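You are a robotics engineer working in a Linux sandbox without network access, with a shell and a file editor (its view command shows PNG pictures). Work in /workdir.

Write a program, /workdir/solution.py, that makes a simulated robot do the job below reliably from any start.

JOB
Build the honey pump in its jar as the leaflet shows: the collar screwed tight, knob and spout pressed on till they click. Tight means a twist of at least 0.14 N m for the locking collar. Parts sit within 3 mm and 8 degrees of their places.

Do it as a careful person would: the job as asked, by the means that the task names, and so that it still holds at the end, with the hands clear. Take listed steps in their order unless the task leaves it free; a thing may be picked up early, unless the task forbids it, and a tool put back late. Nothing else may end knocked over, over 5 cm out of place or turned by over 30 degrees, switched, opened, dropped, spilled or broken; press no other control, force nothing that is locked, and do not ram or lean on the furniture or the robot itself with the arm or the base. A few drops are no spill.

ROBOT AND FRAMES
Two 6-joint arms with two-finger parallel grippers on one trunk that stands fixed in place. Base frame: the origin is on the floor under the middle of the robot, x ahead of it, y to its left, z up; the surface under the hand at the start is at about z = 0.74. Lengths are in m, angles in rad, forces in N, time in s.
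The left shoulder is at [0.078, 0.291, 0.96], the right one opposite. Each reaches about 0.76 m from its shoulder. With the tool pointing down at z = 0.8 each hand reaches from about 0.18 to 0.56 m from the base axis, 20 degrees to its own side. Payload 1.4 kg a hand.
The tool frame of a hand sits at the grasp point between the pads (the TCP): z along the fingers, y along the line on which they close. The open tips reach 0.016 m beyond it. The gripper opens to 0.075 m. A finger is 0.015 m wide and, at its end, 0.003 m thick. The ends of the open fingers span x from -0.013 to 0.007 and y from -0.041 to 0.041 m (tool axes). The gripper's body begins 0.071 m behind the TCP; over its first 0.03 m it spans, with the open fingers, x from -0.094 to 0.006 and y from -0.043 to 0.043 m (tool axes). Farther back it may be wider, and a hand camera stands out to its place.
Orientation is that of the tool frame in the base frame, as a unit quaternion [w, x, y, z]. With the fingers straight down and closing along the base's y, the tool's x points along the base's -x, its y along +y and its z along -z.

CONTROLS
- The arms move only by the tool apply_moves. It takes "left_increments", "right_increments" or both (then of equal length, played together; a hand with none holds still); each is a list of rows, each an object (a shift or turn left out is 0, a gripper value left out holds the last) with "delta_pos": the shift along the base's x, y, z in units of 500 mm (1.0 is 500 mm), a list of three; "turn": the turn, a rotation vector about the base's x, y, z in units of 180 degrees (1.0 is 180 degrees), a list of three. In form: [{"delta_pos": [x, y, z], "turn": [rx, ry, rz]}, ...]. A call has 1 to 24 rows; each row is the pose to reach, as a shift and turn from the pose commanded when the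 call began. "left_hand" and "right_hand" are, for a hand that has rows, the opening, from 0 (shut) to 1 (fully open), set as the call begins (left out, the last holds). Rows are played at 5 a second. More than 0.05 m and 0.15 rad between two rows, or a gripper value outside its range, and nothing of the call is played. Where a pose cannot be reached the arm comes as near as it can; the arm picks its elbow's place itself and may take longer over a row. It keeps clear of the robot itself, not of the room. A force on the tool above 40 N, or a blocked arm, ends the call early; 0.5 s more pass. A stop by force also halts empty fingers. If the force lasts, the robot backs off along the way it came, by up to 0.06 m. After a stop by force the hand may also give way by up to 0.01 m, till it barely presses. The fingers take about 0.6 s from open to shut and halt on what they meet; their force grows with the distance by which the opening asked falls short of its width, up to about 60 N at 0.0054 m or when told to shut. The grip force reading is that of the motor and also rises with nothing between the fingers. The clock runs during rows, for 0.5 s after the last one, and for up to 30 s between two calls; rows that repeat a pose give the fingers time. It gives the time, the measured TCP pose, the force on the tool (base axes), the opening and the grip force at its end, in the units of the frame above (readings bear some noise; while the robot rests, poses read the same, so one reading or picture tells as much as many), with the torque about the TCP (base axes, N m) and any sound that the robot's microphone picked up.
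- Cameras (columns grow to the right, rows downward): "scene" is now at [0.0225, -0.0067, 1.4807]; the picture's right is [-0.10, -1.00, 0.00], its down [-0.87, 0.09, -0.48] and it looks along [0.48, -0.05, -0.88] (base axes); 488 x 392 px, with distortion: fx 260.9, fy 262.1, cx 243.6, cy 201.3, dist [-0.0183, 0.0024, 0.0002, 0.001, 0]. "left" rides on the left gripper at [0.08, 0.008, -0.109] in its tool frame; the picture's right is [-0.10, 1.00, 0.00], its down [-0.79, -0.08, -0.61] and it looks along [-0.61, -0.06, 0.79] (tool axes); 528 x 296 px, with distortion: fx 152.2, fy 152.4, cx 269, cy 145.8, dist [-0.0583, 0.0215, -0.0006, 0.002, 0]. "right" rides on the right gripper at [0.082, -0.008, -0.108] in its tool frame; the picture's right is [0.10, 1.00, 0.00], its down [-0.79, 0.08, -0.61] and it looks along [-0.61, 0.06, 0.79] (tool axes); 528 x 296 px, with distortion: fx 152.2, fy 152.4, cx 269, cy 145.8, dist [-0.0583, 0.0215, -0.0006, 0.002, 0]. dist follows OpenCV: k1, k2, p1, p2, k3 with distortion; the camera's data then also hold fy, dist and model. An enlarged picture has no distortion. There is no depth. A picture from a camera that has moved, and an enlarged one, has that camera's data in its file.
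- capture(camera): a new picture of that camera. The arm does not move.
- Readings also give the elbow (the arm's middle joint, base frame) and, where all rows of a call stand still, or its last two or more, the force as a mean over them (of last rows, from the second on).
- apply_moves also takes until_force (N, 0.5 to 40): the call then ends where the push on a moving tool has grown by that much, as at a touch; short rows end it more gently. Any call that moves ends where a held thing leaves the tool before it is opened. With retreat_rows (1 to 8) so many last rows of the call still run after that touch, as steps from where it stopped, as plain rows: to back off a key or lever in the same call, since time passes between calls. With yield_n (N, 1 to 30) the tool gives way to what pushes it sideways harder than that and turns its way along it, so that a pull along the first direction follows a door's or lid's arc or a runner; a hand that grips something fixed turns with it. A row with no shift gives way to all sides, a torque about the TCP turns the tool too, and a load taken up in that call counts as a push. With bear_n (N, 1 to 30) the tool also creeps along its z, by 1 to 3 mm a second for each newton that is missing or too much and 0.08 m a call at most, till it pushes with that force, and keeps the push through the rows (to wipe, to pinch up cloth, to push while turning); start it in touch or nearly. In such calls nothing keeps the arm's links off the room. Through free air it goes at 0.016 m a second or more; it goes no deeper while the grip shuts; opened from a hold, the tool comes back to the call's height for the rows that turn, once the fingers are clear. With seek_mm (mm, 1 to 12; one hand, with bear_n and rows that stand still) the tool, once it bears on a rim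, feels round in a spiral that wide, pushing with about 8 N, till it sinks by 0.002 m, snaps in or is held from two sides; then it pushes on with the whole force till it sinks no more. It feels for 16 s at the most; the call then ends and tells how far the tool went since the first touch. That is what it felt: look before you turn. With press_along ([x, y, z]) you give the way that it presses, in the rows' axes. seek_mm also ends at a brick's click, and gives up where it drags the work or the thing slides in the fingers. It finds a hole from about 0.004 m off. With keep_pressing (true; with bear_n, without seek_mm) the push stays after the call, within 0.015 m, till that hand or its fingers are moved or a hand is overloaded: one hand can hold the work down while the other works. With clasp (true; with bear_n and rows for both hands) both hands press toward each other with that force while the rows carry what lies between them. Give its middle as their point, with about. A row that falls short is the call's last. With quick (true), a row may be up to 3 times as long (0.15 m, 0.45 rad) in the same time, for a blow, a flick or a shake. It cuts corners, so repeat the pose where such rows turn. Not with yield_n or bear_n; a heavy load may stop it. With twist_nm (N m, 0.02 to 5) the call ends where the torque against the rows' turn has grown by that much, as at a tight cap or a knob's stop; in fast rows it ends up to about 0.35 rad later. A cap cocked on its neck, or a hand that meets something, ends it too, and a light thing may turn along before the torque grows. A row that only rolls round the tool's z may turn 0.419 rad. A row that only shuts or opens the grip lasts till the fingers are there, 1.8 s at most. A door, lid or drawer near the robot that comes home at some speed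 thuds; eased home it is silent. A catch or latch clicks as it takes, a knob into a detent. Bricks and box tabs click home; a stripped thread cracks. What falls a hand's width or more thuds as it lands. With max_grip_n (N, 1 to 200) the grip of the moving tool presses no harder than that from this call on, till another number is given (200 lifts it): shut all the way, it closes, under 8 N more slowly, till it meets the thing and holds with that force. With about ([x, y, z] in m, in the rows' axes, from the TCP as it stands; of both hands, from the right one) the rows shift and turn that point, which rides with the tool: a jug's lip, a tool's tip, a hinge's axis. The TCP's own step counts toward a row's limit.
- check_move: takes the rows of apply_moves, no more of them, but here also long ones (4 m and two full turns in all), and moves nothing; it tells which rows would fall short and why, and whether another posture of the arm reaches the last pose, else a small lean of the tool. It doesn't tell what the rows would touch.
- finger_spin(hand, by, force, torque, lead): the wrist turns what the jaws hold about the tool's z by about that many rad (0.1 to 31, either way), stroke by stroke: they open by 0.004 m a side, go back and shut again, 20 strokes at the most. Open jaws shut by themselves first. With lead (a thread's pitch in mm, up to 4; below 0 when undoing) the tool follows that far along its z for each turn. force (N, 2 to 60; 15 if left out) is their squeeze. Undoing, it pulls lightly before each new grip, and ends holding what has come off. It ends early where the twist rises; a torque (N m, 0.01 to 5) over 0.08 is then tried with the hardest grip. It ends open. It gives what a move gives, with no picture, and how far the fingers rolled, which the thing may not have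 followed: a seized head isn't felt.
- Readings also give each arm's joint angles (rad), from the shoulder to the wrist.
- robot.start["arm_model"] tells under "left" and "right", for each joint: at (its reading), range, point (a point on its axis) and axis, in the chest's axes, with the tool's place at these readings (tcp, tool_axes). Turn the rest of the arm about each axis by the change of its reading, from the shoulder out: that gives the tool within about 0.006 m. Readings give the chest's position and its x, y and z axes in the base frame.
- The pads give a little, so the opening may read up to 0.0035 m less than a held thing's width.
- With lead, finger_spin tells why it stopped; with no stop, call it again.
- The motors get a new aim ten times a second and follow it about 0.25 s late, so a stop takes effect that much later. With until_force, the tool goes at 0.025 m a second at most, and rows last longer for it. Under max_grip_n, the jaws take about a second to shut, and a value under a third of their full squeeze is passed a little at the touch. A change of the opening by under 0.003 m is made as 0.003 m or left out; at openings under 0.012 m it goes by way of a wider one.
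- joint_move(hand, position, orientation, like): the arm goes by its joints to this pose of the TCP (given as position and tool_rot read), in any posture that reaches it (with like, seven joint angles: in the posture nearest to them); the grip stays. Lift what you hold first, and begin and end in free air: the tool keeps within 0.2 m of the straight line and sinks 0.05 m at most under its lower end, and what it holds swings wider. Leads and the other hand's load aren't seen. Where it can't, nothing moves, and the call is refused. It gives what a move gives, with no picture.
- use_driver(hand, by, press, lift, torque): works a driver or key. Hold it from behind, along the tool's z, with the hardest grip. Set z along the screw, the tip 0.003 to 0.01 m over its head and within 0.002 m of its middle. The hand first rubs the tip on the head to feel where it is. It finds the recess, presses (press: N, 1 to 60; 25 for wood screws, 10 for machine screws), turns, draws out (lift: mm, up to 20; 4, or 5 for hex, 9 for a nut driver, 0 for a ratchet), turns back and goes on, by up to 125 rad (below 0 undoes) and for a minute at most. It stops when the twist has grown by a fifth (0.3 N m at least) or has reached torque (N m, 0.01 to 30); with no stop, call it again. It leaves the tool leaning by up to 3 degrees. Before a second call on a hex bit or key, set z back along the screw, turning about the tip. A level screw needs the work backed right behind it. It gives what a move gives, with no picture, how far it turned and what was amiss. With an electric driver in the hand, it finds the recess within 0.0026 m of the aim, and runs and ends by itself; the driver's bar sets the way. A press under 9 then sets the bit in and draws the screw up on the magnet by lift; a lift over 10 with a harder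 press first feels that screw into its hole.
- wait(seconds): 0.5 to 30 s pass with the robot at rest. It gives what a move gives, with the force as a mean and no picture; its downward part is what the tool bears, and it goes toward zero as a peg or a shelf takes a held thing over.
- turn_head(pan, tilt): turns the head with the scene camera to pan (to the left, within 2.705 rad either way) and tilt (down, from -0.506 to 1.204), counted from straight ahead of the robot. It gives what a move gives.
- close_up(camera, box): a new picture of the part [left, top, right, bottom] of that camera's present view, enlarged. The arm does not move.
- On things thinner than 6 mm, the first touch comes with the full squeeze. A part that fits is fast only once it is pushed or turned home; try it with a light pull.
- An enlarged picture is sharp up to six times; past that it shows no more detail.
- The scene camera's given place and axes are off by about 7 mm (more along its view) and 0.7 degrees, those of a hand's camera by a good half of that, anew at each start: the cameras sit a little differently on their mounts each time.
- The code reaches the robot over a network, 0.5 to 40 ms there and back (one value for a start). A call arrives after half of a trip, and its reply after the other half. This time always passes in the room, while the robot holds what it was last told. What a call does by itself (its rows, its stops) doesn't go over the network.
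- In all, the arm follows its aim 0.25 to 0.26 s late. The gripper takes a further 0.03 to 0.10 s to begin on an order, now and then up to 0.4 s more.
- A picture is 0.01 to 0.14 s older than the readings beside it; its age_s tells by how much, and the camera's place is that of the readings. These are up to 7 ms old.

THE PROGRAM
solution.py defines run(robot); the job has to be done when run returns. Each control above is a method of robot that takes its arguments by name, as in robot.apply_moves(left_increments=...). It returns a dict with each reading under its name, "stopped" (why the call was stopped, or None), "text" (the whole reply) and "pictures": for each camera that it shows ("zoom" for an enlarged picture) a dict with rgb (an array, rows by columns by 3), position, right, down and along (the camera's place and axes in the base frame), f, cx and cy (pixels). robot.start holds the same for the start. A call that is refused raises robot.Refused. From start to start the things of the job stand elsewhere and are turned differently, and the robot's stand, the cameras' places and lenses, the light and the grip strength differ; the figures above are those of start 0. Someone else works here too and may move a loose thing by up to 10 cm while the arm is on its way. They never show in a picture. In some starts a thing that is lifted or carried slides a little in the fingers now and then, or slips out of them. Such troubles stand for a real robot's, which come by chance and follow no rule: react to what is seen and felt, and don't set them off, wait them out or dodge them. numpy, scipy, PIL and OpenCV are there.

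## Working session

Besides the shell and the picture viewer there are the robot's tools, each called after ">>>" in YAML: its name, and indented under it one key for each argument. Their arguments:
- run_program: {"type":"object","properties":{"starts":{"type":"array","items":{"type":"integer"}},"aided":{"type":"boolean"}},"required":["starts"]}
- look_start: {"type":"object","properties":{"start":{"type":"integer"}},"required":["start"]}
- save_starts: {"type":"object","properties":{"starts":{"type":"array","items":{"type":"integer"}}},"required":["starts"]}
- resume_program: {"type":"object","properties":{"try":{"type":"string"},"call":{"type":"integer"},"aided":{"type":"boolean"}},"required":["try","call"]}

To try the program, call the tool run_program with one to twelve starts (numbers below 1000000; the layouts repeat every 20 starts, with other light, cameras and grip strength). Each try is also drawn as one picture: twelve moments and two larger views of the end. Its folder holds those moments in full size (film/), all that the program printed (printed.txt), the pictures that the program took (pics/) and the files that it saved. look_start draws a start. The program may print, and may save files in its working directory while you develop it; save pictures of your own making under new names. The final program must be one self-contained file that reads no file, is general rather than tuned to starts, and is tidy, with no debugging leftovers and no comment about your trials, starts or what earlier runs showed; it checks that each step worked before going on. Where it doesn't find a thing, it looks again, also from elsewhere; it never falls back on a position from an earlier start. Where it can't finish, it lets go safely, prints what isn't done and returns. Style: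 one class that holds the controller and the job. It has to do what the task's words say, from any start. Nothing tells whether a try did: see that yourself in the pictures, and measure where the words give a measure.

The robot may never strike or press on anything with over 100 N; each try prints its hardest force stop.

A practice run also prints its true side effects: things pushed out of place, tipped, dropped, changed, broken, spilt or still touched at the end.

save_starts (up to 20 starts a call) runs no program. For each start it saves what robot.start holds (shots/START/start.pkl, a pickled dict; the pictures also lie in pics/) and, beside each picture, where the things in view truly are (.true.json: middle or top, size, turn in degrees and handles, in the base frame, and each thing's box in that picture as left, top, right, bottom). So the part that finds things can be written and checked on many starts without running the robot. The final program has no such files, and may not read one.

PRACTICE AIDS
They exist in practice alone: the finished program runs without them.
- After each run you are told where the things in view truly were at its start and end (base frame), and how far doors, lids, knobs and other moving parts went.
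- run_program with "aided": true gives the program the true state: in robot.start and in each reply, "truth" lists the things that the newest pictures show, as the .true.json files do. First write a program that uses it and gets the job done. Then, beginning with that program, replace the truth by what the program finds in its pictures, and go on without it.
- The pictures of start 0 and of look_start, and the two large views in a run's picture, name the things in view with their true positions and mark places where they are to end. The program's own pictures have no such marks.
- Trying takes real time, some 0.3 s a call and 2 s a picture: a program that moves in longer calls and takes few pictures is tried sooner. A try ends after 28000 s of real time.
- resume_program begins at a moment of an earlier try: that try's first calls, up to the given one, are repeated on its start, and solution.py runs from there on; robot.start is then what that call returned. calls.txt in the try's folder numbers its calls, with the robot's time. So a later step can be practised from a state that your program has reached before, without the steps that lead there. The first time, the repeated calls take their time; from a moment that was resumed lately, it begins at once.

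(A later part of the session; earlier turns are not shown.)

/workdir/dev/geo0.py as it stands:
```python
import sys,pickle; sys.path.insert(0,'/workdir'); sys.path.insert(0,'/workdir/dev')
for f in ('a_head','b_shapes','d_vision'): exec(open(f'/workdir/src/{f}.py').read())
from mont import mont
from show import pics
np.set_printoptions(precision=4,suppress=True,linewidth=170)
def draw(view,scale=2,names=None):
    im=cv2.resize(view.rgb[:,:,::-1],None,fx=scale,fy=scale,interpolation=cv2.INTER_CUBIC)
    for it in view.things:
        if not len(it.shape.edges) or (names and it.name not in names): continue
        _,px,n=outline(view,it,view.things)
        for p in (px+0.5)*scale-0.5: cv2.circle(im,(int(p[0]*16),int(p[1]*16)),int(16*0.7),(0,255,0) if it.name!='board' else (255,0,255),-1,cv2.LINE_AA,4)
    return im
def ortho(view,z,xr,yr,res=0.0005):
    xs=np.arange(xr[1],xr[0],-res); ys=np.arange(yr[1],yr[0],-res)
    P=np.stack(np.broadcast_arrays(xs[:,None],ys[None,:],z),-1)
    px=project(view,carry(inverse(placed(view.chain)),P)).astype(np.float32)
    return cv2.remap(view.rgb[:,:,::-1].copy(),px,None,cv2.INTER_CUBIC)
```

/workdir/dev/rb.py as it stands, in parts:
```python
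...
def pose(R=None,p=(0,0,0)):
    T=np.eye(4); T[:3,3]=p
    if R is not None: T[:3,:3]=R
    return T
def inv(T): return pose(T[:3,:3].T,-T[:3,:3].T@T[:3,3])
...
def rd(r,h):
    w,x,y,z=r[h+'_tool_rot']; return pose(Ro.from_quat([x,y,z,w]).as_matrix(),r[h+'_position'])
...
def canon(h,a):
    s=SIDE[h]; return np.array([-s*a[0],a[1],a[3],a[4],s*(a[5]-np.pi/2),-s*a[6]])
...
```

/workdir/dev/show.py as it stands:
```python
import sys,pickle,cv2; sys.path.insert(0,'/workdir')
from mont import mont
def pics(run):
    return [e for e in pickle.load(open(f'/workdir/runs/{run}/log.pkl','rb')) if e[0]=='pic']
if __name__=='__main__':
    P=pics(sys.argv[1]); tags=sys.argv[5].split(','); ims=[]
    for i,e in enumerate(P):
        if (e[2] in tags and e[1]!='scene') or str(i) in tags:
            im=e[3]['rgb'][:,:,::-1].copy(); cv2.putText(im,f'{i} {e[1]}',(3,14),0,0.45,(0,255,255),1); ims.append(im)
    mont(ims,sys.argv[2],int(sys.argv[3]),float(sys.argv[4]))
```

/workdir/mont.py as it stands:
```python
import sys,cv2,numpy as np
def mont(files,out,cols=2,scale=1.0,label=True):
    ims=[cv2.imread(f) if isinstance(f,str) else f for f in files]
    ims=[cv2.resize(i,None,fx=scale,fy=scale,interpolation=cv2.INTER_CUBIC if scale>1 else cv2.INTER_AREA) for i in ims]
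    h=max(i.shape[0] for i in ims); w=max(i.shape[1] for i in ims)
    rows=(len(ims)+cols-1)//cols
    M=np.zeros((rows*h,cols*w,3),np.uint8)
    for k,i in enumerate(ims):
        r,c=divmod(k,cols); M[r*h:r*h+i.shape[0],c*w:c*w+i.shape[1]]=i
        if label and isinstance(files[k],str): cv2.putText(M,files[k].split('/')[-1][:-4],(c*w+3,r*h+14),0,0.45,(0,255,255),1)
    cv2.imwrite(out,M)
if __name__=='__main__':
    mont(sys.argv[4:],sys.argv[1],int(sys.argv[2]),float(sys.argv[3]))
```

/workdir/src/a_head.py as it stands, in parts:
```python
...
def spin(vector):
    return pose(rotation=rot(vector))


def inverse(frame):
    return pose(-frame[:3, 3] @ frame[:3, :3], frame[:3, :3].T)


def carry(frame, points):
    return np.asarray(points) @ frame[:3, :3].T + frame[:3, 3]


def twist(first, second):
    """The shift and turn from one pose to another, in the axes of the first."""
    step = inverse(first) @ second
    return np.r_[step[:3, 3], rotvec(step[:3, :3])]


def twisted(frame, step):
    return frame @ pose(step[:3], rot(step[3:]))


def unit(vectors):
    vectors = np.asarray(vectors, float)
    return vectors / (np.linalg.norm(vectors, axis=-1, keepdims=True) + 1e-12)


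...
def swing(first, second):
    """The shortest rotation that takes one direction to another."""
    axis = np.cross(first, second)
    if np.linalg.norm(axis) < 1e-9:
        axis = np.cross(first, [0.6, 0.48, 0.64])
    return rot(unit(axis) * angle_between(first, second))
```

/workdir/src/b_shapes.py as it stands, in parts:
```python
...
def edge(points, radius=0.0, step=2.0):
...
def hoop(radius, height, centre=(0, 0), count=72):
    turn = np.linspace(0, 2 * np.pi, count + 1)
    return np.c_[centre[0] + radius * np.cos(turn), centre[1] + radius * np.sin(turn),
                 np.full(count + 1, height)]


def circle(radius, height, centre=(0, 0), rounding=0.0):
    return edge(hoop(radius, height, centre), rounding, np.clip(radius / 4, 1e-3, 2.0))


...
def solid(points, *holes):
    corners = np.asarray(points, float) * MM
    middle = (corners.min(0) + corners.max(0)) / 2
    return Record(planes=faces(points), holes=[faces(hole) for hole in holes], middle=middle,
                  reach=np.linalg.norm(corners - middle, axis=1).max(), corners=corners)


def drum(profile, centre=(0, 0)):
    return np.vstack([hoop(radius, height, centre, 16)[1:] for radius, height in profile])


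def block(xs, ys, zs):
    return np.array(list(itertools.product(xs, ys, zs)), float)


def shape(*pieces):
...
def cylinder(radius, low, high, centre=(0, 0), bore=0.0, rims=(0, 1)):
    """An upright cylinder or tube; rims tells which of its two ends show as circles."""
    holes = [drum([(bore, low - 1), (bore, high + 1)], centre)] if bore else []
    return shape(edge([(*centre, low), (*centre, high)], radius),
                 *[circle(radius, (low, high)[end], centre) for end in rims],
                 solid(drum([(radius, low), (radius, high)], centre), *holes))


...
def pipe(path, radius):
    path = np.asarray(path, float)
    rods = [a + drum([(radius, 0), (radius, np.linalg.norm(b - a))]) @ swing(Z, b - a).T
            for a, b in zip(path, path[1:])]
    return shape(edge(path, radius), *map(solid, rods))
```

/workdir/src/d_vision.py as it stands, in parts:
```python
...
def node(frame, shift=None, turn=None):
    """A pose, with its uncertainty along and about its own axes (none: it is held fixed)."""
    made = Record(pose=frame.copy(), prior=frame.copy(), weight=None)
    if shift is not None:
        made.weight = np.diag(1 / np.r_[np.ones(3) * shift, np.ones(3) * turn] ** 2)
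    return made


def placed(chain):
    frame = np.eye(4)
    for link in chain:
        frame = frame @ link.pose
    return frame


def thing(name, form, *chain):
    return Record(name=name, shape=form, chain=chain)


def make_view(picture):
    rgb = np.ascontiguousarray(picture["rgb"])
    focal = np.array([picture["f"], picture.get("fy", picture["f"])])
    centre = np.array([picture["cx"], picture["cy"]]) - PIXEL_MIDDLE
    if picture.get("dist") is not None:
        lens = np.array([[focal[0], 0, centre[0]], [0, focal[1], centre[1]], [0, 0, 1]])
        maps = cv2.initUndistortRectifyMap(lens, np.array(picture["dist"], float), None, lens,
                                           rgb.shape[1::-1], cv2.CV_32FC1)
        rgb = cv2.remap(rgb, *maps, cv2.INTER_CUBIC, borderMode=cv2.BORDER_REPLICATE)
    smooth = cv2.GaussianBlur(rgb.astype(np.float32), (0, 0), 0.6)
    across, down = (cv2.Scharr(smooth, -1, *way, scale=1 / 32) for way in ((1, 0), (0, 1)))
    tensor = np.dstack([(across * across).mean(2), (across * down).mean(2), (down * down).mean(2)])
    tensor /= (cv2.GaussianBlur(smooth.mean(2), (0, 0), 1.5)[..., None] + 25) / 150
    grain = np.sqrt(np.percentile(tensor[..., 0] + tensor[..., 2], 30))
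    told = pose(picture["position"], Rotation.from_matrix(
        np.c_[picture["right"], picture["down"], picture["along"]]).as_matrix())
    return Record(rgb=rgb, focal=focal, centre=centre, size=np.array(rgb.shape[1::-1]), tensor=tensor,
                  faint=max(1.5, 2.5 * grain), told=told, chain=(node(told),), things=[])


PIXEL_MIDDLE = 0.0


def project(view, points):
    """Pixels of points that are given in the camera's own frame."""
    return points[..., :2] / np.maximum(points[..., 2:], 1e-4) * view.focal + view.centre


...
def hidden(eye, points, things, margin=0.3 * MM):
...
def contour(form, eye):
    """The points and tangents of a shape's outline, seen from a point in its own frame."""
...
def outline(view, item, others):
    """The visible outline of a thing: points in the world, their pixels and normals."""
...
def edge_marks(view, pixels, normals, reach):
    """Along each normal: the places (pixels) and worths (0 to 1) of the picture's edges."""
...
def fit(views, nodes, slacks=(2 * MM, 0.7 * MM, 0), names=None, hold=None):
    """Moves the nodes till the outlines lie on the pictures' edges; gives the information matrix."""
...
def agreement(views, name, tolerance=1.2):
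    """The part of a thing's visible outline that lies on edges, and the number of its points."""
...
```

View /tmp/b.png

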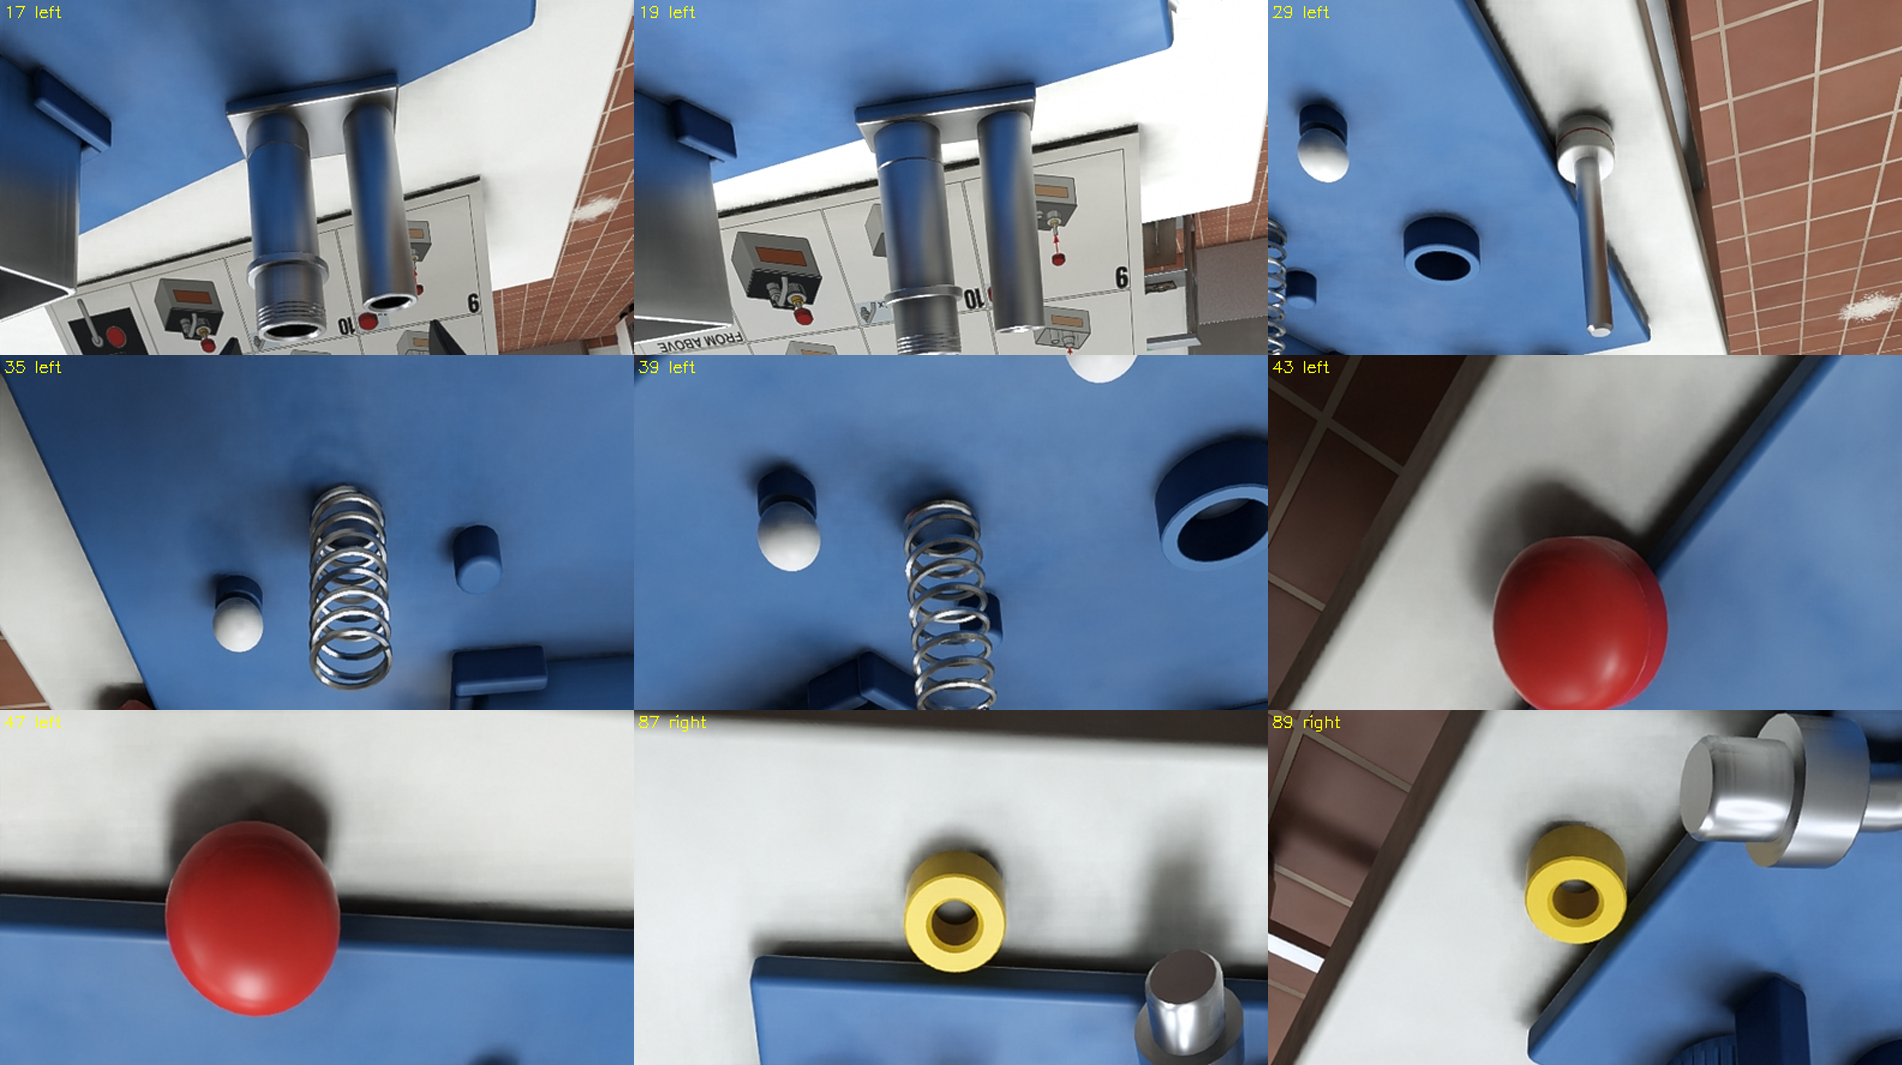

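```bash
cd /workdir; cat >> src/d_vision.py <<'E'


def edge_distances(view):
    """For each of eight directions, every pixel's distance to the nearest edge that faces it."""
    if not hasattr(view, "distances"):
        xx, xy, yy = np.moveaxis(view.tensor, 2, 0)
        level, facing = np.sqrt(xx + yy), 0.5 * np.arctan2(2 * xy, xx - yy)
        columns, rows = np.meshgrid(*[np.arange(n, dtype=np.float32) for n in view.size])
        ridge = level > 1.8 * view.faint
        for sign in (-1, 1):
            ridge &= level >= cv2.remap(level, columns + sign * np.cos(facing), rows + sign * np.sin(facing),
                                        cv2.INTER_LINEAR)
        view.distances = np.array([
            cv2.distanceTransform((~ridge | (np.cos(2 * facing - k * np.pi / 4) < 0.77)).astype(np.uint8),
                                  cv2.DIST_L2, 3) for k in range(8)])
    return view.distances


def closeness(view, pixels, normals, tolerance):
    """1 where an outline pixel lies on an edge of its direction, 0 where it is far from one."""
    bins = np.round(np.arctan2(normals[..., 1], normals[..., 0]) * 8 / np.pi).astype(int) % 8
    spots = np.round(pixels).astype(int)
    inside = ((spots >= 0) & (spots < view.size)).all(-1)
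    spots = np.clip(spots, 0, view.size - 1)
    return inside / (1 + (edge_distances(view)[bins, spots[..., 1], spots[..., 0]] / tolerance) ** 2)


def thinned(count, most):
    return np.unique(np.linspace(0, count - 1, min(count, most)).astype(int))


def try_motions(view, motions, tolerance, names=None, most=120):
    """Scores motions of the named things, given in the world, by how their outlines meet edges."""
    found = [outline(view, item, view.things) for item in view.things
             if len(item.shape.edges) and (not names or item.name in names)]
    found = [[column[thinned(len(column), most)] for column in columns] for columns in found]
    points, _, normals = map(np.concatenate, zip(*found))
    motions = inverse(placed(view.chain)) @ motions
    local = points @ motions[:, :3, :3].transpose(0, 2, 1) + motions[:, None, :3, 3]
    return closeness(view, project(view, local), normals, tolerance).sum(1) / (len(points) + 1)
E
cat > dev/models0.py <<'E'
def rrect(hx,hy,r,z):
    return np.vstack([hoop(r,z,(sx*(hx-r),sy*(hy-r)),16)[4*k:4*k+5] for k,(sx,sy) in enumerate([(1,1),(-1,1),(-1,-1),(1,-1)])]+[[(hx,hy-r,z)]])
D=dict(
board=dict(rr=2.,cx=-50.,cy=205.,cr=17.5,ci=13.,ch=12.,sx=-80.,sy=-213.,sr=15.,si=9.8,sh=20.,px0=-135.,px1=-123.,py0=-223.,py1=-207.,ph=44.,gx=-50.,gy=125.,gr=7.,gh=14.,tr=7.5,th=7.,bo=6.,bh=14.),
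jar=dict(hx=47.,hy=74.,r=4.,z=89.,t=1.,lz0=32.5,lz1=66.,ly=50.,vr=5.,vx=48.,vy=75.),
body=dict(y1=22.,y2=-22.,r1=15.5,r2=12.,h2=106.,fr=19.,f0=83.,f1=87.,b1=12.3,b2=9.2,ph=6.,rt=16.,c1=14.,c2=10.5),
plunger=dict(r=11.2,h=13.,rr=4.5,tr=3.3,c=1.5),
lid=dict(t=3.,y1=22.5,y2=-22.5,r1=17.,r2=13.5,x0=34.,x1=43.,hy=25.,hr=2.),
collar=dict(r=21.,rt=20.3,hole=5.5),
ring=dict(r=11.5,rt=11.,ci=7.,bi=5.5,cd=1.5),
knob=dict(r=19.,h=13.,a=19.,b=11.,rb=1.),
spring=dict(r=9.8,w=1.,n=8.,e=1.),
spout=dict(pr=8.,pe=7.2,pl=17.,hr=12.5,hh=14.,r=5.5,h=37.,bend=10.,x1=64.,z1=37.,x2=82.,z2=19.))
def make(name,**p):
    p=Record(**p)
    if name=='board':
        br=[box(sorted((sx*24,sx*(50+p.bo))),sorted((sy*76,sy*(76+p.bo))),(0,p.bh),1.5) for sx in(-1,1) for sy in(-1,1)]
        return shape(box((-170,110),(-270,270),(-14,0),p.rr,6),*br,
          cylinder(p.cr,0,p.ch,(p.cx,p.cy),p.ci),circle(p.ci,p.ch,(p.cx,p.cy)),cylinder(p.sr,0,p.sh,(p.sx,p.sy),p.si),circle(p.si,p.sh,(p.sx,p.sy)),
          box((p.px0,p.px1),(p.py0,p.py1),(0,p.ph),1.5),cylinder(p.gr,0,p.gh,(p.gx,p.gy)),*[cylinder(p.tr,0,p.th,(-125,y),rims=(0,)) for y in(115,205)])
    if name=='jar':
        return shape(edge(rrect(p.hx,p.hy,p.r,p.z),p.t,3),edge([(-48,p.ly,p.lz0),(-48,p.ly,p.lz1),(-48,-p.ly,p.lz1),(-48,-p.ly,p.lz0),(-48,p.ly,p.lz0)],0,3),
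           *[edge([(sx*(p.vx-p.vr),sy*(p.vy-p.vr),z) for z in(15,88)],p.vr,3) for sx in(-1,1) for sy in(-1,1)],
           solid(np.vstack([rrect(48,75,5,z) for z in(0,90)]),np.vstack([rrect(46,73,3,z) for z in(3,91)])))
    if name=='body':
        A,B=(0,p.y1),(0,p.y2)
        return shape(box((-19,19),(-41,41),(0,p.ph),1),cylinder(p.r1,p.ph,p.f0,A,rims=(0,)),cylinder(p.fr,p.f0,p.f1,A),cylinder(p.rt,p.f1,112,A,p.b1,rims=(1,)),circle(p.b1,110.3,A),
           cylinder(p.r2,p.ph,p.h2,B,p.b2),circle(p.b2,p.h2-1.5,B))
    if name=='plunger': return shape(cylinder(p.r,0,p.h),cylinder(p.rr,p.h,85-p.c,rims=(1,)),circle(p.tr,85))
    if name=='lid':
        A,B=(0,p.y1),(0,p.y2)
        return shape(box((-48,48),(-75,75),(0,p.t),0,3,[drum([(r,-1),(r,p.t+1)],c) for r,c in((p.r1,A),(p.r2,B))]),*[circle(r,z,c) for r,c in((p.r1,A),(p.r2,B)) for z in(0,p.t)],box((p.x0,p.x1),(-p.hy,p.hy),(p.t,28),p.hr))
    if name=='collar': return shape(cylinder(p.r,0,25,rims=(0,)),circle(p.rt,26),circle(p.hole,26),solid(drum([(p.rt,25),(p.rt,26)])))
    if name=='ring': return shape(cylinder(p.r,0.5,10.5,bore=p.bi+.5,rims=()),circle(p.r-p.rt/22,11-p.rt/22,rounding=p.rt/22),circle(p.r-p.rt/22,p.rt/22,rounding=p.rt/22),circle(p.ci,11),circle(p.bi,11-p.cd),circle(p.ci,0))
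    if name=='knob':
        a=np.linspace(0,1.5,7); prof=[(p.r,0)]+[(p.a*np.cos(t),p.h+p.b*np.sin(t)) for t in a]
        return shape(edge([(0,0,0),(0,0,p.h)],p.r),circle(p.r-p.rb,p.rb,rounding=p.rb),circle(max(p.a-p.b,.01),p.h,rounding=p.b),solid(drum(prof)))
    if name=='spring':
        t=np.linspace(0,p.n,400); z=np.interp(t,[0,p.n],[p.e,55-p.e])
        return shape(edge(np.c_[p.r*np.cos(2*np.pi*t),p.r*np.sin(2*np.pi*t),z],p.w),circle(p.r,1,rounding=p.w),circle(p.r,54,rounding=p.w))
    if name=='spout':
        a=np.linspace(0,np.pi/2,4)
        path=[(0,0,p.hh)]+[(-p.bend*(1-np.cos(t)),0,p.h-p.bend+p.bend*np.sin(t)) for t in a]+[(-p.x1,0,p.z1),(-p.x2,0,p.z2)]
        e=hoop(p.r,0)@swing(Z,np.array(path[-1])-path[-2]).T+path[-1]
        return shape(cylinder(p.pr,-p.pl+2,0,rims=()),circle(p.pe,-p.pl),cylinder(p.hr,0,p.hh),pipe(path,p.r),edge(e,0,1.5))
    if name=='ball': return shape(circle(0.01,0,rounding=8),solid(drum([(8*np.cos(t),8*np.sin(t)) for t in np.linspace(-1.3,1.3,5)])))
def hand_things(H,w):
    f=lambda s: shape(solid([(x,s*(w*500+y),z) for x,y,z in[(-13,-1,18),(8,-1,18),(-13,5,18),(8,5,18),(-70,-1,-65),(12,-1,-65),(-70,25,-65),(12,25,-65)]]))
    return [thing('f',f(1),H),thing('f',f(-1),H),thing('g',shape(solid(block((-94,14),(-60,60),(-200,-62)))),H)]
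E
cat > dev/t2.py <<'E'
exec(open('/workdir/dev/geo0.py').read()); exec(open('/workdir/dev/models0.py').read())
import rb,time
P=pics('010_start1')
K=pose([0.565,-0.085,0.754])
def up(p,yaw): return pose(p,rot([0,0,yaw*DEG]))
N=dict(board=node(K),jar=node(K,.001,.3*DEG),body=node(up([.669,.083,.754],71+90),.001,1*DEG),plunger=node(up([.496,.197,.74],0),.001,.2*DEG),
 lid=node(up([.547,-.312,.754],183),.001,.5*DEG),collar=node(up([.45,-.331,.754],0),.001,.2*DEG),ring=node(up([.381,-.305,.74],0),.001,.2*DEG),spring=node(up([.477,.053,.754],0),.001,.2*DEG))
things=[thing(k,make(k,**D[k]),N[k]) for k in N]+[thing('ball',make('ball'),node(K@pose([-.125,y,.014]))) for y in(.115,.205)]
S=node(make_view(P[0][3]).told,0.007,0.7*DEG)
V=[];shots=[]
for i,e in enumerate(P):
    v=make_view(e[3]); v.i=i; v.tag=e[2]; v.cam=e[1]; v.things=list(things); V.append(v)
    if e[1]=='scene': v.chain=(S,); continue
    if e[2]=='full':
        T=rb.rd(e[4],e[1]); H=node(T,.01,4*DEG); M=node(inverse(T)@v.told); shots.append(Record(H=H,M=M,views=[],hand=e[1],q=rb.canon(e[1],e[4][e[1]+'_joint angles']),T=T))
    v.chain=(H,M); v.things+=hand_things(H,.075); shots[-1].views.append(v)
fit(V[1:4],[S],(0.012,0.008,0.004,0.002,0.001,0,0),names=('board','jar','ball'))
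G=np.array([pose([0,0,-.17])@spin(np.array(a)*DEG)@pose([0,0,.17]) for a in itertools.product(np.arange(-7,7.1,.7),np.arange(-7,7.1,.7),np.arange(-6,6.1,2))])
G=np.array([spin(np.array(a)*DEG) for a in itertools.product(np.arange(-8,8.1,.8),np.arange(-8,8.1,.8),np.arange(-6,6.1,2))])
G=pose([0,0,-.08])@G@pose([0,0,.08])
for s in shots:
    t=time.time(); v=s.views[0]; T=s.T
    sc=try_motions(v,T@np.linalg.inv(G)@inverse(T),2.5,('board','jar','lid'))
    best=[]
    for k in np.argsort(-sc)[:3]:
        s.H.pose=T@G[k]; fit([v],[s.H],(.008,.005,.003,.002,0),names=('board','jar','lid','ball','collar'))
        best.append((agreement([v],'board')[0]+agreement([v],'jar')[0],s.H.pose))
    b=max(best,key=lambda b:b[0]); s.H.pose=b[1]; s.score=b[0]
    d=twist(T,s.H.pose); print(v.i,s.hand,s.views[1].tag,'%.2f'%b[0],(d[:3]*1000).round(1),(d[3:]/DEG).round(1),'%.1f'%(time.time()-t))
pickle.dump((V,shots,N,S,things),open('/tmp/t2.pkl','wb'))
E
python3 dev/t2.py
```

```text
14 left body 1.49 [ 9.7 -2.6  2.4] [2.4 0.1 0.9] 0.4
16 left body 1.33 [11.7  5.8 -8.9] [-0.7  2.3  0.8] 0.2
18 left body 1.31 [15.5  0.5  2.4] [0.2 1.2 0.8] 0.3
20 left plunger 1.16 [ 8.  -2.7 -1.2] [0.7 0.9 0.4] 0.3
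22 left plunger 1.38 [ 7.7 -0.4 -2.5] [-0.7  1.2  0.8] 0.3
24 left plunger 1.33 [ 5.8 -0.4 -4.7] [ 1.6  0.9 -0.4] 0.3
26 left plunger 1.30 [ 4.7  2.4 -3.7] [-2.8  0.1  0.9] 0.1
28 left plunger 1.32 [10.5  1.  -4.8] [-0.8  1.6  0.6] 0.3
30 left spring 1.47 [10.6 -3.1 -0.8] [1.8 1.2 0.7] 0.3
32 left spring 1.35 [ 9.8  1.8 -0.4] [-1.1  1.5  0.8] 0.3
34 left spring 1.38 [ 8.7 -0.7 -3.4] [ 1.9  1.2 -0.8] 0.3
36 left spring 1.31 [4.3 6.  1.9] [-2.1 -0.7  1.4] 0.2
38 left spring 1.29 [11.8  1.7 -1.9] [-0.9  1.8  1. ] 0.3
40 left knob 1.41 [ 9.6 -5.6  1.4] [1.7 1.8 0.6] 0.3
42 left knob 1.26 [11.3  3.9 -0.7] [-1.1  2.1  0.8] 0.3
44 left knob 1.34 [11.5 -5.6 -2.2] [ 0.7  1.5 -0.1] 0.3
46 left knob 1.29 [4.9 7.  2.7] [-2.9 -0.8  1.3] 0.3
48 left knob 1.29 [13.3  5.4 -0.2] [-0.8  2.3  0.9] 0.3
50 left jar 1.44 [ 9.2 -6.9  1.1] [1.6 1.2 1.5] 0.3
52 left jar 1.44 [15.7  1.3 -0.6] [-0.9  1.6  1.1] 0.3
54 right jar 1.40 [-2.2  3.1 -2.4] [-0.1 -1.3  2. ] 0.3
56 right jar 1.35 [ 3.3  0.7 -2.6] [ 1.1 -0.9  2.3] 0.3
58 right jar 1.45 [ 0.8  0.1 -2.4] [-0.4 -1.5  1.8] 0.3
60 right jar 1.41 [ 2.1  5.9 -2.4] [-0.4  0.8  1.7] 0.2
62 right jar 1.35 [ 5.6  1.9 -2.1] [ 1.  -0.4  2.2] 0.2
64 right lid 0.68 [2.7 1.8 0.2] [ 0.1 -1.3  1.9] 0.2
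66 right lid 1.39 [4.6 0.2 0.2] [ 0.2 -0.6  2.3] 0.3
68 right lid 1.30 [ 0.2 -1.4 -0.5] [-0.6 -0.8  2. ] 0.2
70 right lid 1.15 [3.5 1.8 0.2] [-1.1  0.1  2.7] 0.3
72 right lid 1.34 [3.3 1.3 0.3] [ 0.5 -0.3  2.1] 0.3
74 right collar 1.41 [0.9 2.  2.9] [-0.2 -1.   1.7] 0.2
76 right collar 1.38 [ 4.   1.7 -0.8] [ 0.6 -0.5  2.2] 0.3
78 right collar 1.16 [-0.5  1.3  0.3] [-0.2 -1.   2. ] 0.2
80 right collar 1.30 [ 1.5  4.7 -2.4] [0.2 0.9 2.1] 0.3
82 right collar 1.32 [3.1 1.5 1. ] [ 0.4 -0.3  2.1] 0.3
84 right ring 1.31 [ 1.3  0.8 -0.1] [ 0.7 -0.9  1.9] 0.3
86 right ring 1.36 [3.8 1.1 0.4] [ 0.6 -0.7  1.9] 0.3
88 right ring 1.26 [-1.1 -0.1  1.9] [-0.7 -1.2  1.8] 0.2
90 right ring 1.28 [ 2.2  4.6 -3.9] [-0.1  1.   1.9] 0.3
92 right spout 1.38 [ 2.3 -0.1  0.4] [ 0.6 -1.1  1.8] 0.3
94 right spout 1.30 [4.4 0.  0.2] [ 0.7 -0.7  1.7] 0.3
96 right spout 1.32 [ 1.1 -2.9  2.5] [-1.  -1.9  1.8] 0.3
98 right spout 1.27 [ 3.9  7.1 -1.2] [0.7 0.9 2. ] 0.3
100 right knob 1.39 [0.7 0.4 0.1] [ 0.5 -1.4  1.9] 0.3
102 right knob 1.37 [ 7.   2.8 -0.9] [ 1.3 -0.5  1.9] 0.3
104 right knob 1.34 [ 2.4 -1.1 -0. ] [ 0.1 -1.8  1.9] 0.3
106 right knob 1.51 [ 4.1  7.7 -1.6] [0.7 1.2 1.9] 0.2
```

```bash
cd /workdir; cat > dev/shapefit.py <<'E'
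import scipy.sparse as sp, scipy.sparse.linalg as spl
def outline_i(view,item):
    camera, frame = placed(view.chain), placed(item.chain)
    eye=carry(inverse(frame), camera[:3, 3])
    p0, tangents = contour(item.shape, eye)
    points, tangents = carry(frame, p0), tangents @ frame[:3, :3].T @ camera[:3, :3]
    local = carry(inverse(camera), points); pixels = project(view, local)
    along = tangents[:, :2] - local[:, :2] * tangents[:, 2:] / np.maximum(local[:, 2:], 1e-4)
    keep = np.flatnonzero((local[:, 2] > 0.02) & (pixels > 3).all(1) & (pixels < view.size - 4).all(1) & (np.linalg.norm(along, axis=1) > 0.25))
    keep = keep[~hidden(camera[:3, 3], points[keep], view.things)]
    return points[keep], pixels[keep], unit(along[keep, ::-1] * (1, -1)),keep,eye,p0
def shapefit(V,nodes,D,slacks,fixed=(),sig=1.0):
    keys=[(n,k) for n in D for k in D[n] if (n,k) not in fixed and n not in fixed]; col={k:6*len(nodes)+i for i,k in enumerate(keys)}
    free={id(l):k for k,l in enumerate(nodes)}; n=6*len(nodes)+len(keys)
    for slack in slacks:
        base={m:make(m,**D[m]) for m in D}; pert={}
        for m,k in keys:
            for eps in(.002,-.002):
                s=make(m,**{**D[m],k:D[m][k]+eps})
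                if len(s.edges)==len(base[m].edges): pert[m,k]=(s,eps); break
        rows=[]
        for v in V:
            for it in v.things:
                if it.name in base: it.shape=base[it.name]
            camera=placed(v.chain)
            for it in v.things:
                if not len(it.shape.edges): continue
                pts,px,nr,keep,eye,p0=outline_i(v,it)
                if len(pts)<4: continue
                local=carry(inverse(camera),pts); sc=nr*v.focal/local[:,2:]; pull=np.c_[sc,-(sc*local[:,:2]).sum(1)/local[:,2]]@camera[:3,:3].T
                J=np.zeros((len(pts),n))
                for chain,sign in((it.chain,1),(v.chain,-1)):
                    for k,l in enumerate(chain):
                        if id(l) in free:
                            F=placed(chain[:k+1]); way=sign*pull@F[:3,:3]; c=6*free[id(l)]; J[:,c:c+6]+=np.c_[way,np.cross(carry(inverse(F),pts),way)]
                R=placed(it.chain)[:3,:3]
                for (m,k),(s,eps) in pert.items():
                    if m==it.name: J[:,col[m,k]]=(((contour(s,eye)[0]-p0)[keep]@R.T)*pull).sum(1)/eps
                spread=np.clip(slack*v.focal[0]/local[:,2],.8,14); pl,wo=edge_marks(v,px,nr,int(2*spread.max())+3)
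                res=v.focal[0]/np.median(local[:,2])/1000
                rows.append((sp.csr_matrix(J),pl,wo,spread,np.full(len(pts),min(1,res/2 if it.name not in('board',) else 1))))
        J=sp.vstack([r[0] for r in rows]).tocsr(); pl,wo,spread,share=[np.concatenate([r[i] for r in rows]) for i in(1,2,3,4)]
        prior=np.zeros((n,n)); home=np.zeros(n)
        for k,l in enumerate(nodes): prior[6*k:6*k+6,6*k:6*k+6]=l.weight; home[6*k:6*k+6]=twist(l.pose,l.prior)
        for k in keys: prior[col[k],col[k]]=1/sig**2
        step=np.zeros(n)
        for nar in(1,1,.8,.8,.6,.6,.5,.5):
            w=np.maximum(spread*nar,.8); b=wo*np.exp(-.5*((pl-(J@step)[:,None])/w[:,None])**2); tot=b.sum(1); W=share*tot/(tot+.15)/(1.5*w)**2
            I=prior+(J.T@sp.diags(W)@J).toarray(); aim=(b*pl).sum(1)/(tot+1e-9); step=np.linalg.solve(I,prior@home+J.T@(W*aim))
        for k,l in enumerate(nodes): l.pose=twisted(l.pose,step[6*k:6*k+6])
        for m,k in keys: D[m][k]+=step[col[m,k]]
        print('slack',slack,'inl',(tot/(tot+.15)).mean().round(4),flush=True)
    for v in V:
        for it in v.things:
            if it.name in D: it.shape=base[it.name]
    for m in D: print(m,{k:round(float(x),2) for k,x in D[m].items()})
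E
cat > dev/t3.py <<'E'
exec(open('/workdir/dev/geo0.py').read()); exec(open('/workdir/dev/models0.py').read()); exec(open('/workdir/dev/shapefit.py').read())
V,shots,N,S,things=pickle.load(open('/tmp/t2.pkl','rb'))
Rk=rot([0,-41*DEG,0]); N['knob']=node(pose(np.array([.385,-.04,.761])-Rk@[0,0,.012],Rk),.003,5*DEG)
z=np.array([np.cos(19*DEG)*np.sin(105*DEG),np.sin(19*DEG)*np.sin(105*DEG),np.cos(105*DEG)]); x=unit(np.cross(z,Z))
Rs=np.c_[x,np.cross(z,x),z]; N['spout']=node(pose(np.array([.392,-.21,.766])-Rs@[-.037,0,.013],Rs),.003,5*DEG)
new=[thing(k,make(k,**D[k]),N[k]) for k in('knob','spout')]
for v in V: v.things+=new
N['spring'].weight[5,5]=1
best=[]
sv=[v for v in V if v.tag=='spring']
P0=N['spring'].pose.copy()
for s in shots: fit(s.views,[s.H],(.002,.001,.0005,0),names=('board','jar','lid','ball'))
for n in(7,7.5,8,8.5,9,9.5,10):
  sh=make('spring',**{**D['spring'],'n':n})
  for it in sv[0].things:
    if it.name=='spring': it.shape=sh
  for a in range(0,360,45):
    N['spring'].pose=N['spring'].prior=P0@spin([0,0,a*DEG]); fit(sv,[N['spring']],(.0007,0)); best.append((agreement(sv,'spring')[0],n,a,N['spring'].pose))
best.sort(key=lambda b:-b[0]); print([b[:3] for b in best[:6]]); N['spring'].pose=N['spring'].prior=best[0][3]; D['spring']['n']=best[0][1]
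for k in('knob','spout'): fit([v for v in V if v.tag==k],[N[k]],(.004,.003,.002,.001))
nodes=[S]+[s.H for s in shots]+[N[k] for k in N if k!='board']
shapefit(V,nodes,D,(.002,.0015,.001,.001,.0006,.0004,0,0))
pickle.dump((V,shots,N,S,D),open('/tmp/t3.pkl','wb'))
mont([draw(V[i]) for i in(17,29,95,93,35,43)],'/tmp/a.png',2,.9)
E
time python3 dev/t3.py
```

```text
[(np.float64(0.5418192092506446), 7.5, 270), (np.float64(0.54136359938971), 7.5, 180), (np.float64(0.539656050558332), 7.5, 225), (np.float64(0.5383197726970547), 7.5, 315), (np.float64(0.5310201177423844), 7.5, 0), (np.float64(0.52285730141291), 7, 45)]
slack 0.002 inl 0.6429
slack 0.0015 inl 0.6295Traceback (most recent call last):
  File "/workdir/dev/t3.py", line 22, in <module>
    shapefit(V,nodes,D,(.002,.0015,.001,.001,.0006,.0004,0,0))
    ~~~~~~~~^^^^^^^^^^^^^^^^^^^^^^^^^^^^^^^^^^^^^^^^^^^^^^^^^^
  File "<string>", line 38, in shapefit
ValueError: operands could not be broadcast together with shapes (597,3) (439,3) 

real	0m14.321s
user	0m13.756s
sys	0m0.748s
```

View /tmp/a.png

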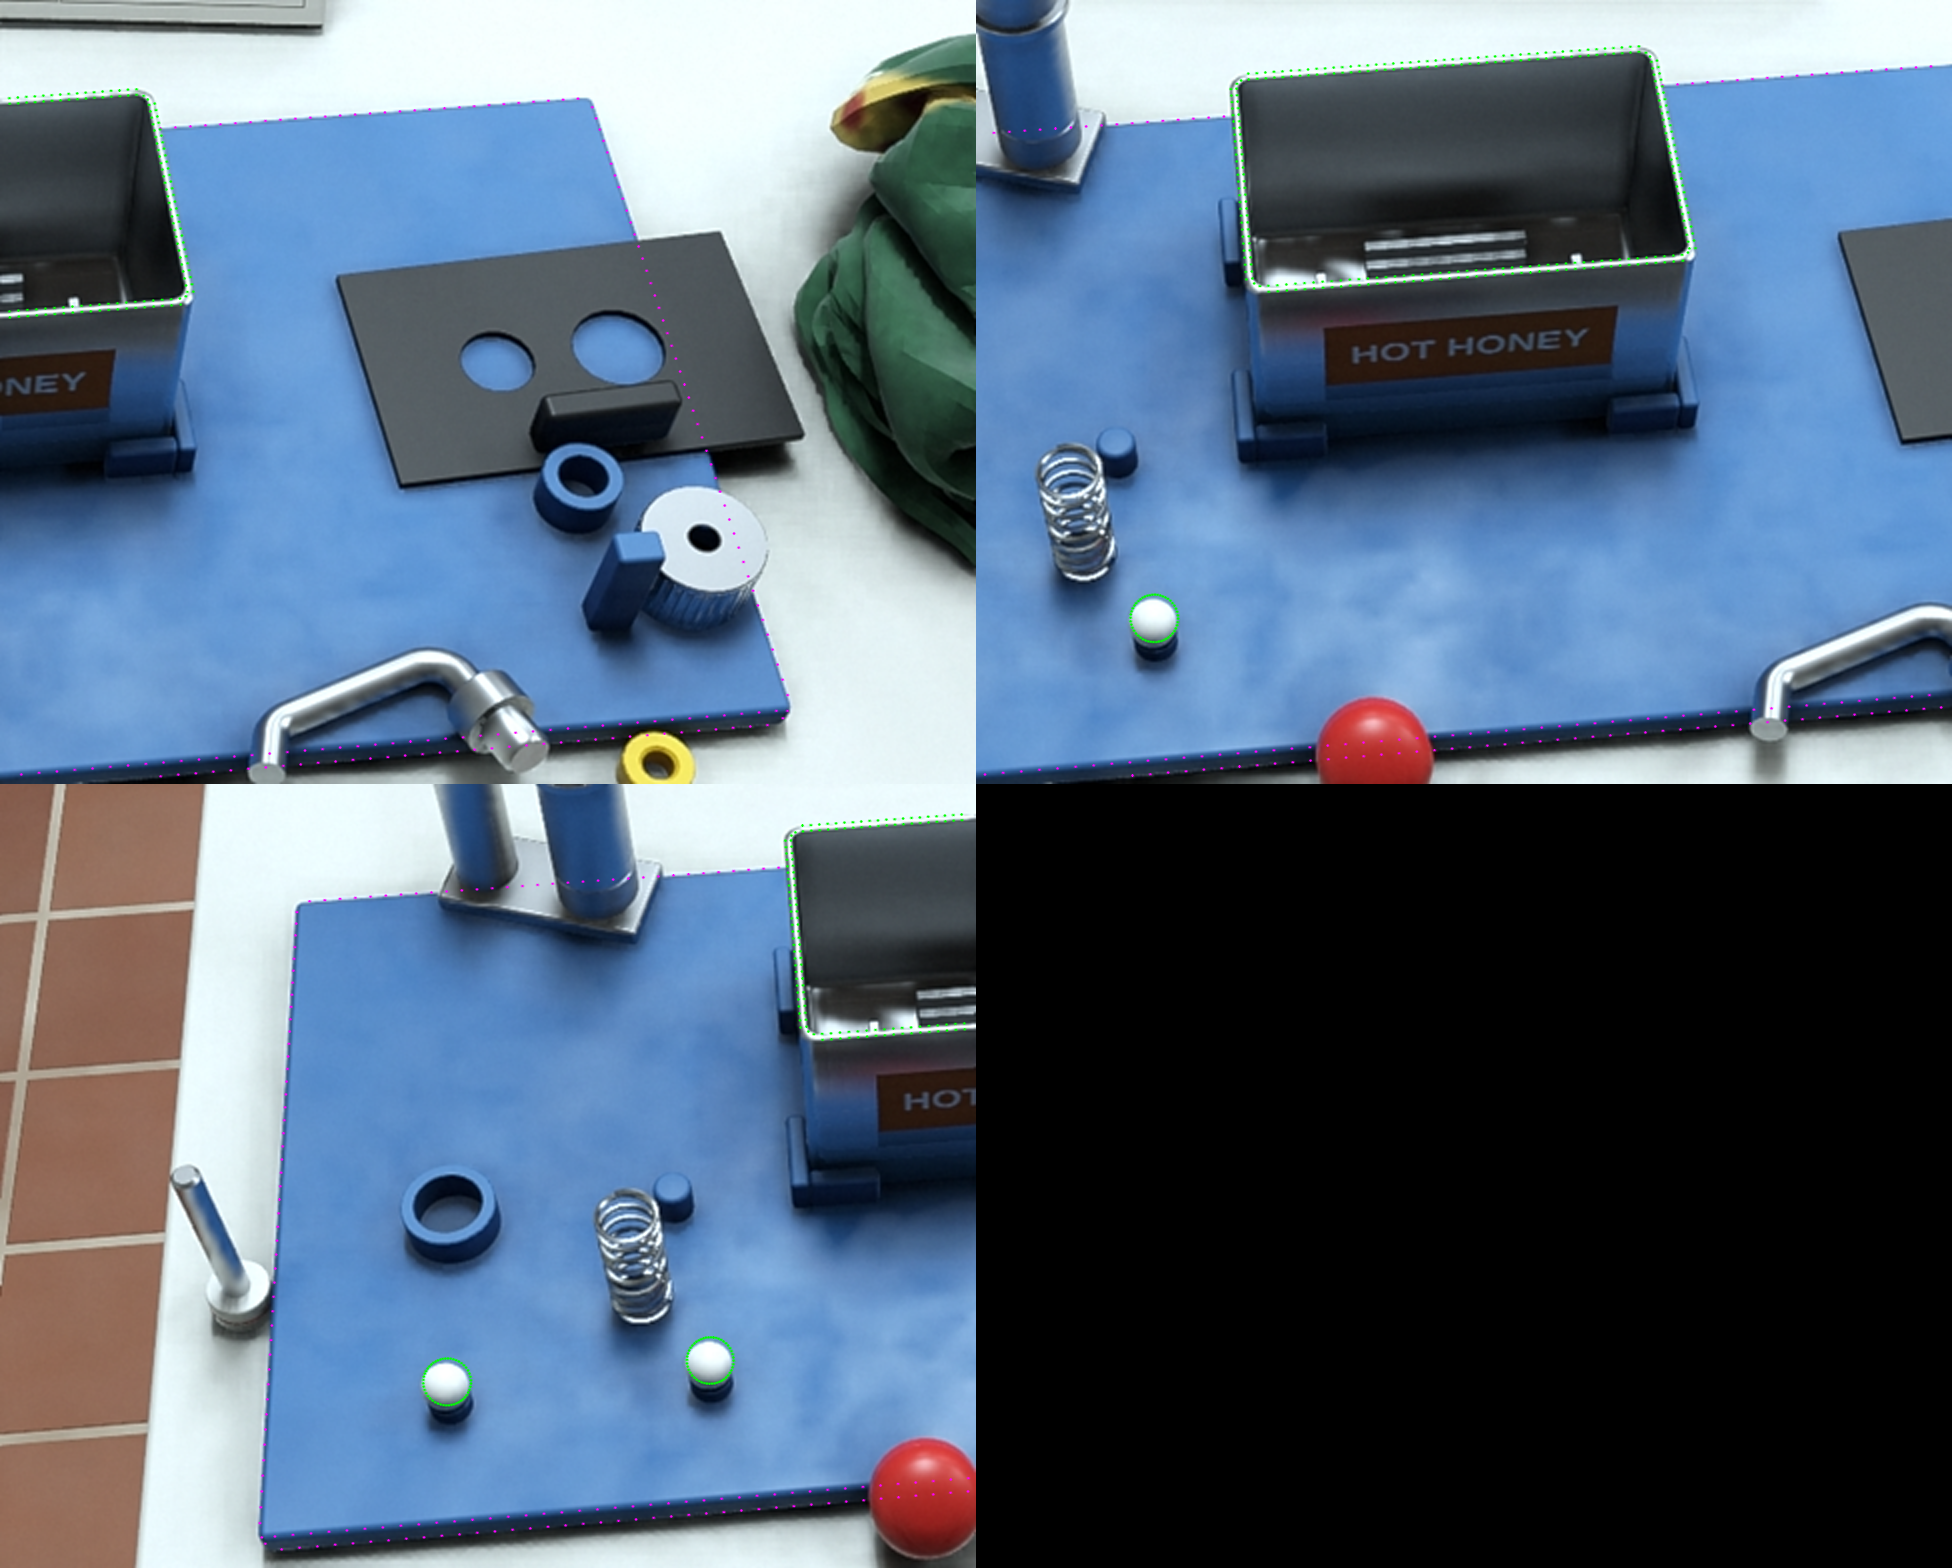

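```bash
cd /workdir; cat > dev/t4.py <<'E'
exec(open('/workdir/dev/geo0.py').read())
P=pics('010_start1')
for i,j in [(0,2),(0,5),(14,15),(22,23),(54,55),(74,75),(92,93),(86,87)]:
    a,b=make_view(P[i][3]),make_view(P[j][3])
    k=b.focal/a.focal
    g=cv2.GaussianBlur(b.rgb.mean(2).astype(np.float32),(0,0),0.45*k[0]); ga=a.rgb.mean(2).astype(np.float32)
    lo=np.ceil((5-b.centre)/k+a.centre+1).astype(int); hi=np.floor((b.size-5-b.centre)/k+a.centre-1).astype(int)
    U=np.stack(np.meshgrid(np.arange(lo[0],hi[0]),np.arange(lo[1],hi[1])),-1); ref=ga[lo[1]:hi[1],lo[0]:hi[0]]
    best=max((np.corrcoef(cv2.remap(g,((U+[dx,dy]-a.centre)*k+b.centre).astype(np.float32),None,cv2.INTER_LINEAR).ravel(),ref.ravel())[0,1],dx,dy) for dx in np.arange(-.8,.8,.05) for dy in np.arange(-.8,.8,.05))
    print(i,j,k[0].round(2),np.round(best,3),'expected if +0.5:',(0.5-0.5/k[0]).round(2), 'dpose',twist(a.told,b.told).round(4))
E
python3 dev/t4.py
```

```text
0 2 4.85 [0.962 0.4   0.45 ] expected if +0.5: 0.4 dpose [0. 0. 0. 0. 0. 0.]
0 5 5.94 [0.969 0.3   0.5  ] expected if +0.5: 0.42 dpose [0. 0. 0. 0. 0. 0.]
14 15 2.74 [0.976 0.2   0.2  ] expected if +0.5: 0.32 dpose [0. 0. 0. 0. 0. 0.]
22 23 3.0 [0.981 0.35  0.2  ] expected if +0.5: 0.33 dpose [ 0.      0.      0.     -0.0001  0.     -0.    ]Traceback (most recent call last):
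  File "/workdir/dev/t4.py", line 9, in <module>
    best=max((np.corrcoef(cv2.remap(g,((U+[dx,dy]-a.centre)*k+b.centre).astype(np.float32),None,cv2.INTER_LINEAR).ravel(),ref.ravel())[0,1],dx,dy) for dx in np.arange(-.8,.8,.05) for dy in np.arange(-.8,.8,.05))
  File "/workdir/dev/t4.py", line 9, in <genexpr>
    best=max((np.corrcoef(cv2.remap(g,((U+[dx,dy]-a.centre)*k+b.centre).astype(np.float32),None,cv2.INTER_LINEAR).ravel(),ref.ravel())[0,1],dx,dy) for dx in np.arange(-.8,.8,.05) for dy in np.arange(-.8,.8,.05))
              ~~~~~~~~~~~^^^^^^^^^^^^^^^^^^^^^^^^^^^^^^^^^^^^^^^^^^^^^^^^^^^^^^^^^^^^^^^^^^^^^^^^^^^^^^^^^^^^^^^^^^^^^^^^^^^^^^^^^^^^^
    c = cov(x, y, rowvar, dtype=dtype)
    X = np.concatenate((X, y), axis=0)
ValueError: all the input array dimensions except for the concatenation axis must match exactly, but along dimension 1, the array at index 0 has size 37728 and the array at index 1 has size 0
```

```bash
cd /workdir; python3 - <<'E'
s=open('src/d_vision.py').read()
s=s.replace(" - PIXEL_MIDDLE"," - 0.5").replace("PIXEL_MIDDLE = 0.0\n\n\n","")
open('src/d_vision.py','w').write(s)
s=open('dev/models0.py').read()
s=s.replace("    p=Record(**p)\n","    for k in('rr','t','hr','rb','w'):\n        if k in p: p[k]=max(p[k],0.05)\n    p=Record(**p)\n")
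open('dev/models0.py','w').write(s)
E
python3 dev/t2.py >/dev/null; time python3 dev/t3.py && echo ok
```

```text
[(np.float64(0.5483914148273689), 7.5, 315), (np.float64(0.5472194992848715), 7.5, 225), (np.float64(0.5433702667084153), 7.5, 0), (np.float64(0.5412178639631126), 7.5, 270), (np.float64(0.5250544518911688), 7, 45), (np.float64(0.52036857266725), 7, 0)]
slack 0.002 inl 0.6459
slack 0.0015 inl 0.6314
slack 0.001 inl 0.6237
slack 0.001 inl 0.6264
slack 0.0006 inl 0.6164
slack 0.0004 inl 0.6116
slack 0 inl 0.6218
slack 0 inl 0.6219
board {'rr': 0.17, 'cx': -49.72, 'cy': 205.29, 'cr': 16.72, 'ci': 12.36, 'ch': 13.76, 'sx': -80.32, 'sy': -215.78, 'sr': 13.76, 'si': 8.89, 'sh': 16.44, 'px0': -134.5, 'px1': -123.02, 'py0': -223.58, 'py1': -207.95, 'ph': 46.83, 'gx': -49.79, 'gy': 124.94, 'gr': 6.7, 'gh': 13.71, 'tr': 7.32, 'th': 6.99, 'bo': 6.25, 'bh': 16.31}
jar {'hx': 46.05, 'hy': 72.56, 'r': 5.51, 'z': 90.32, 't': 0.01, 'lz0': 35.23, 'lz1': 68.45, 'ly': 49.94, 'vr': 1.41, 'vx': 45.51, 'vy': 74.82}
body {'y1': 20.21, 'y2': -26.07, 'r1': 15.78, 'r2': 12.26, 'h2': 103.71, 'fr': 19.21, 'f0': 85.41, 'f1': 85.41, 'b1': 11.87, 'b2': 9.07, 'ph': 7.62, 'rt': 15.84, 'c1': 14.0, 'c2': 10.5}
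plunger {'r': 11.25, 'h': 12.98, 'rr': 4.85, 'tr': 3.71, 'c': 1.65}
lid {'t': 3.66, 'y1': 20.16, 'y2': -25.94, 'r1': 16.9, 'r2': 13.35, 'x0': 33.53, 'x1': 43.01, 'hy': 24.36, 'hr': -0.02}
collar {'r': 21.15, 'rt': 21.07, 'hole': 5.61}
ring {'r': 11.83, 'rt': 0.31, 'ci': 5.53, 'bi': 5.46, 'cd': 1.11}
knob {'r': 19.02, 'h': 10.03, 'a': 19.5, 'b': 13.61, 'rb': 0.01}
spring {'r': 11.0, 'w': 0.02, 'n': 7.21, 'e': 1.5}
spout {'pr': 8.35, 'pe': 7.11, 'pl': 16.03, 'hr': 12.46, 'hh': 13.44, 'r': 5.32, 'h': 35.75, 'bend': 11.62, 'x1': 65.83, 'z1': 35.58, 'x2': 78.45, 'z2': 18.33}
ok
real	0m32.240s
user	0m31.444s
sys	0m0.996s
```

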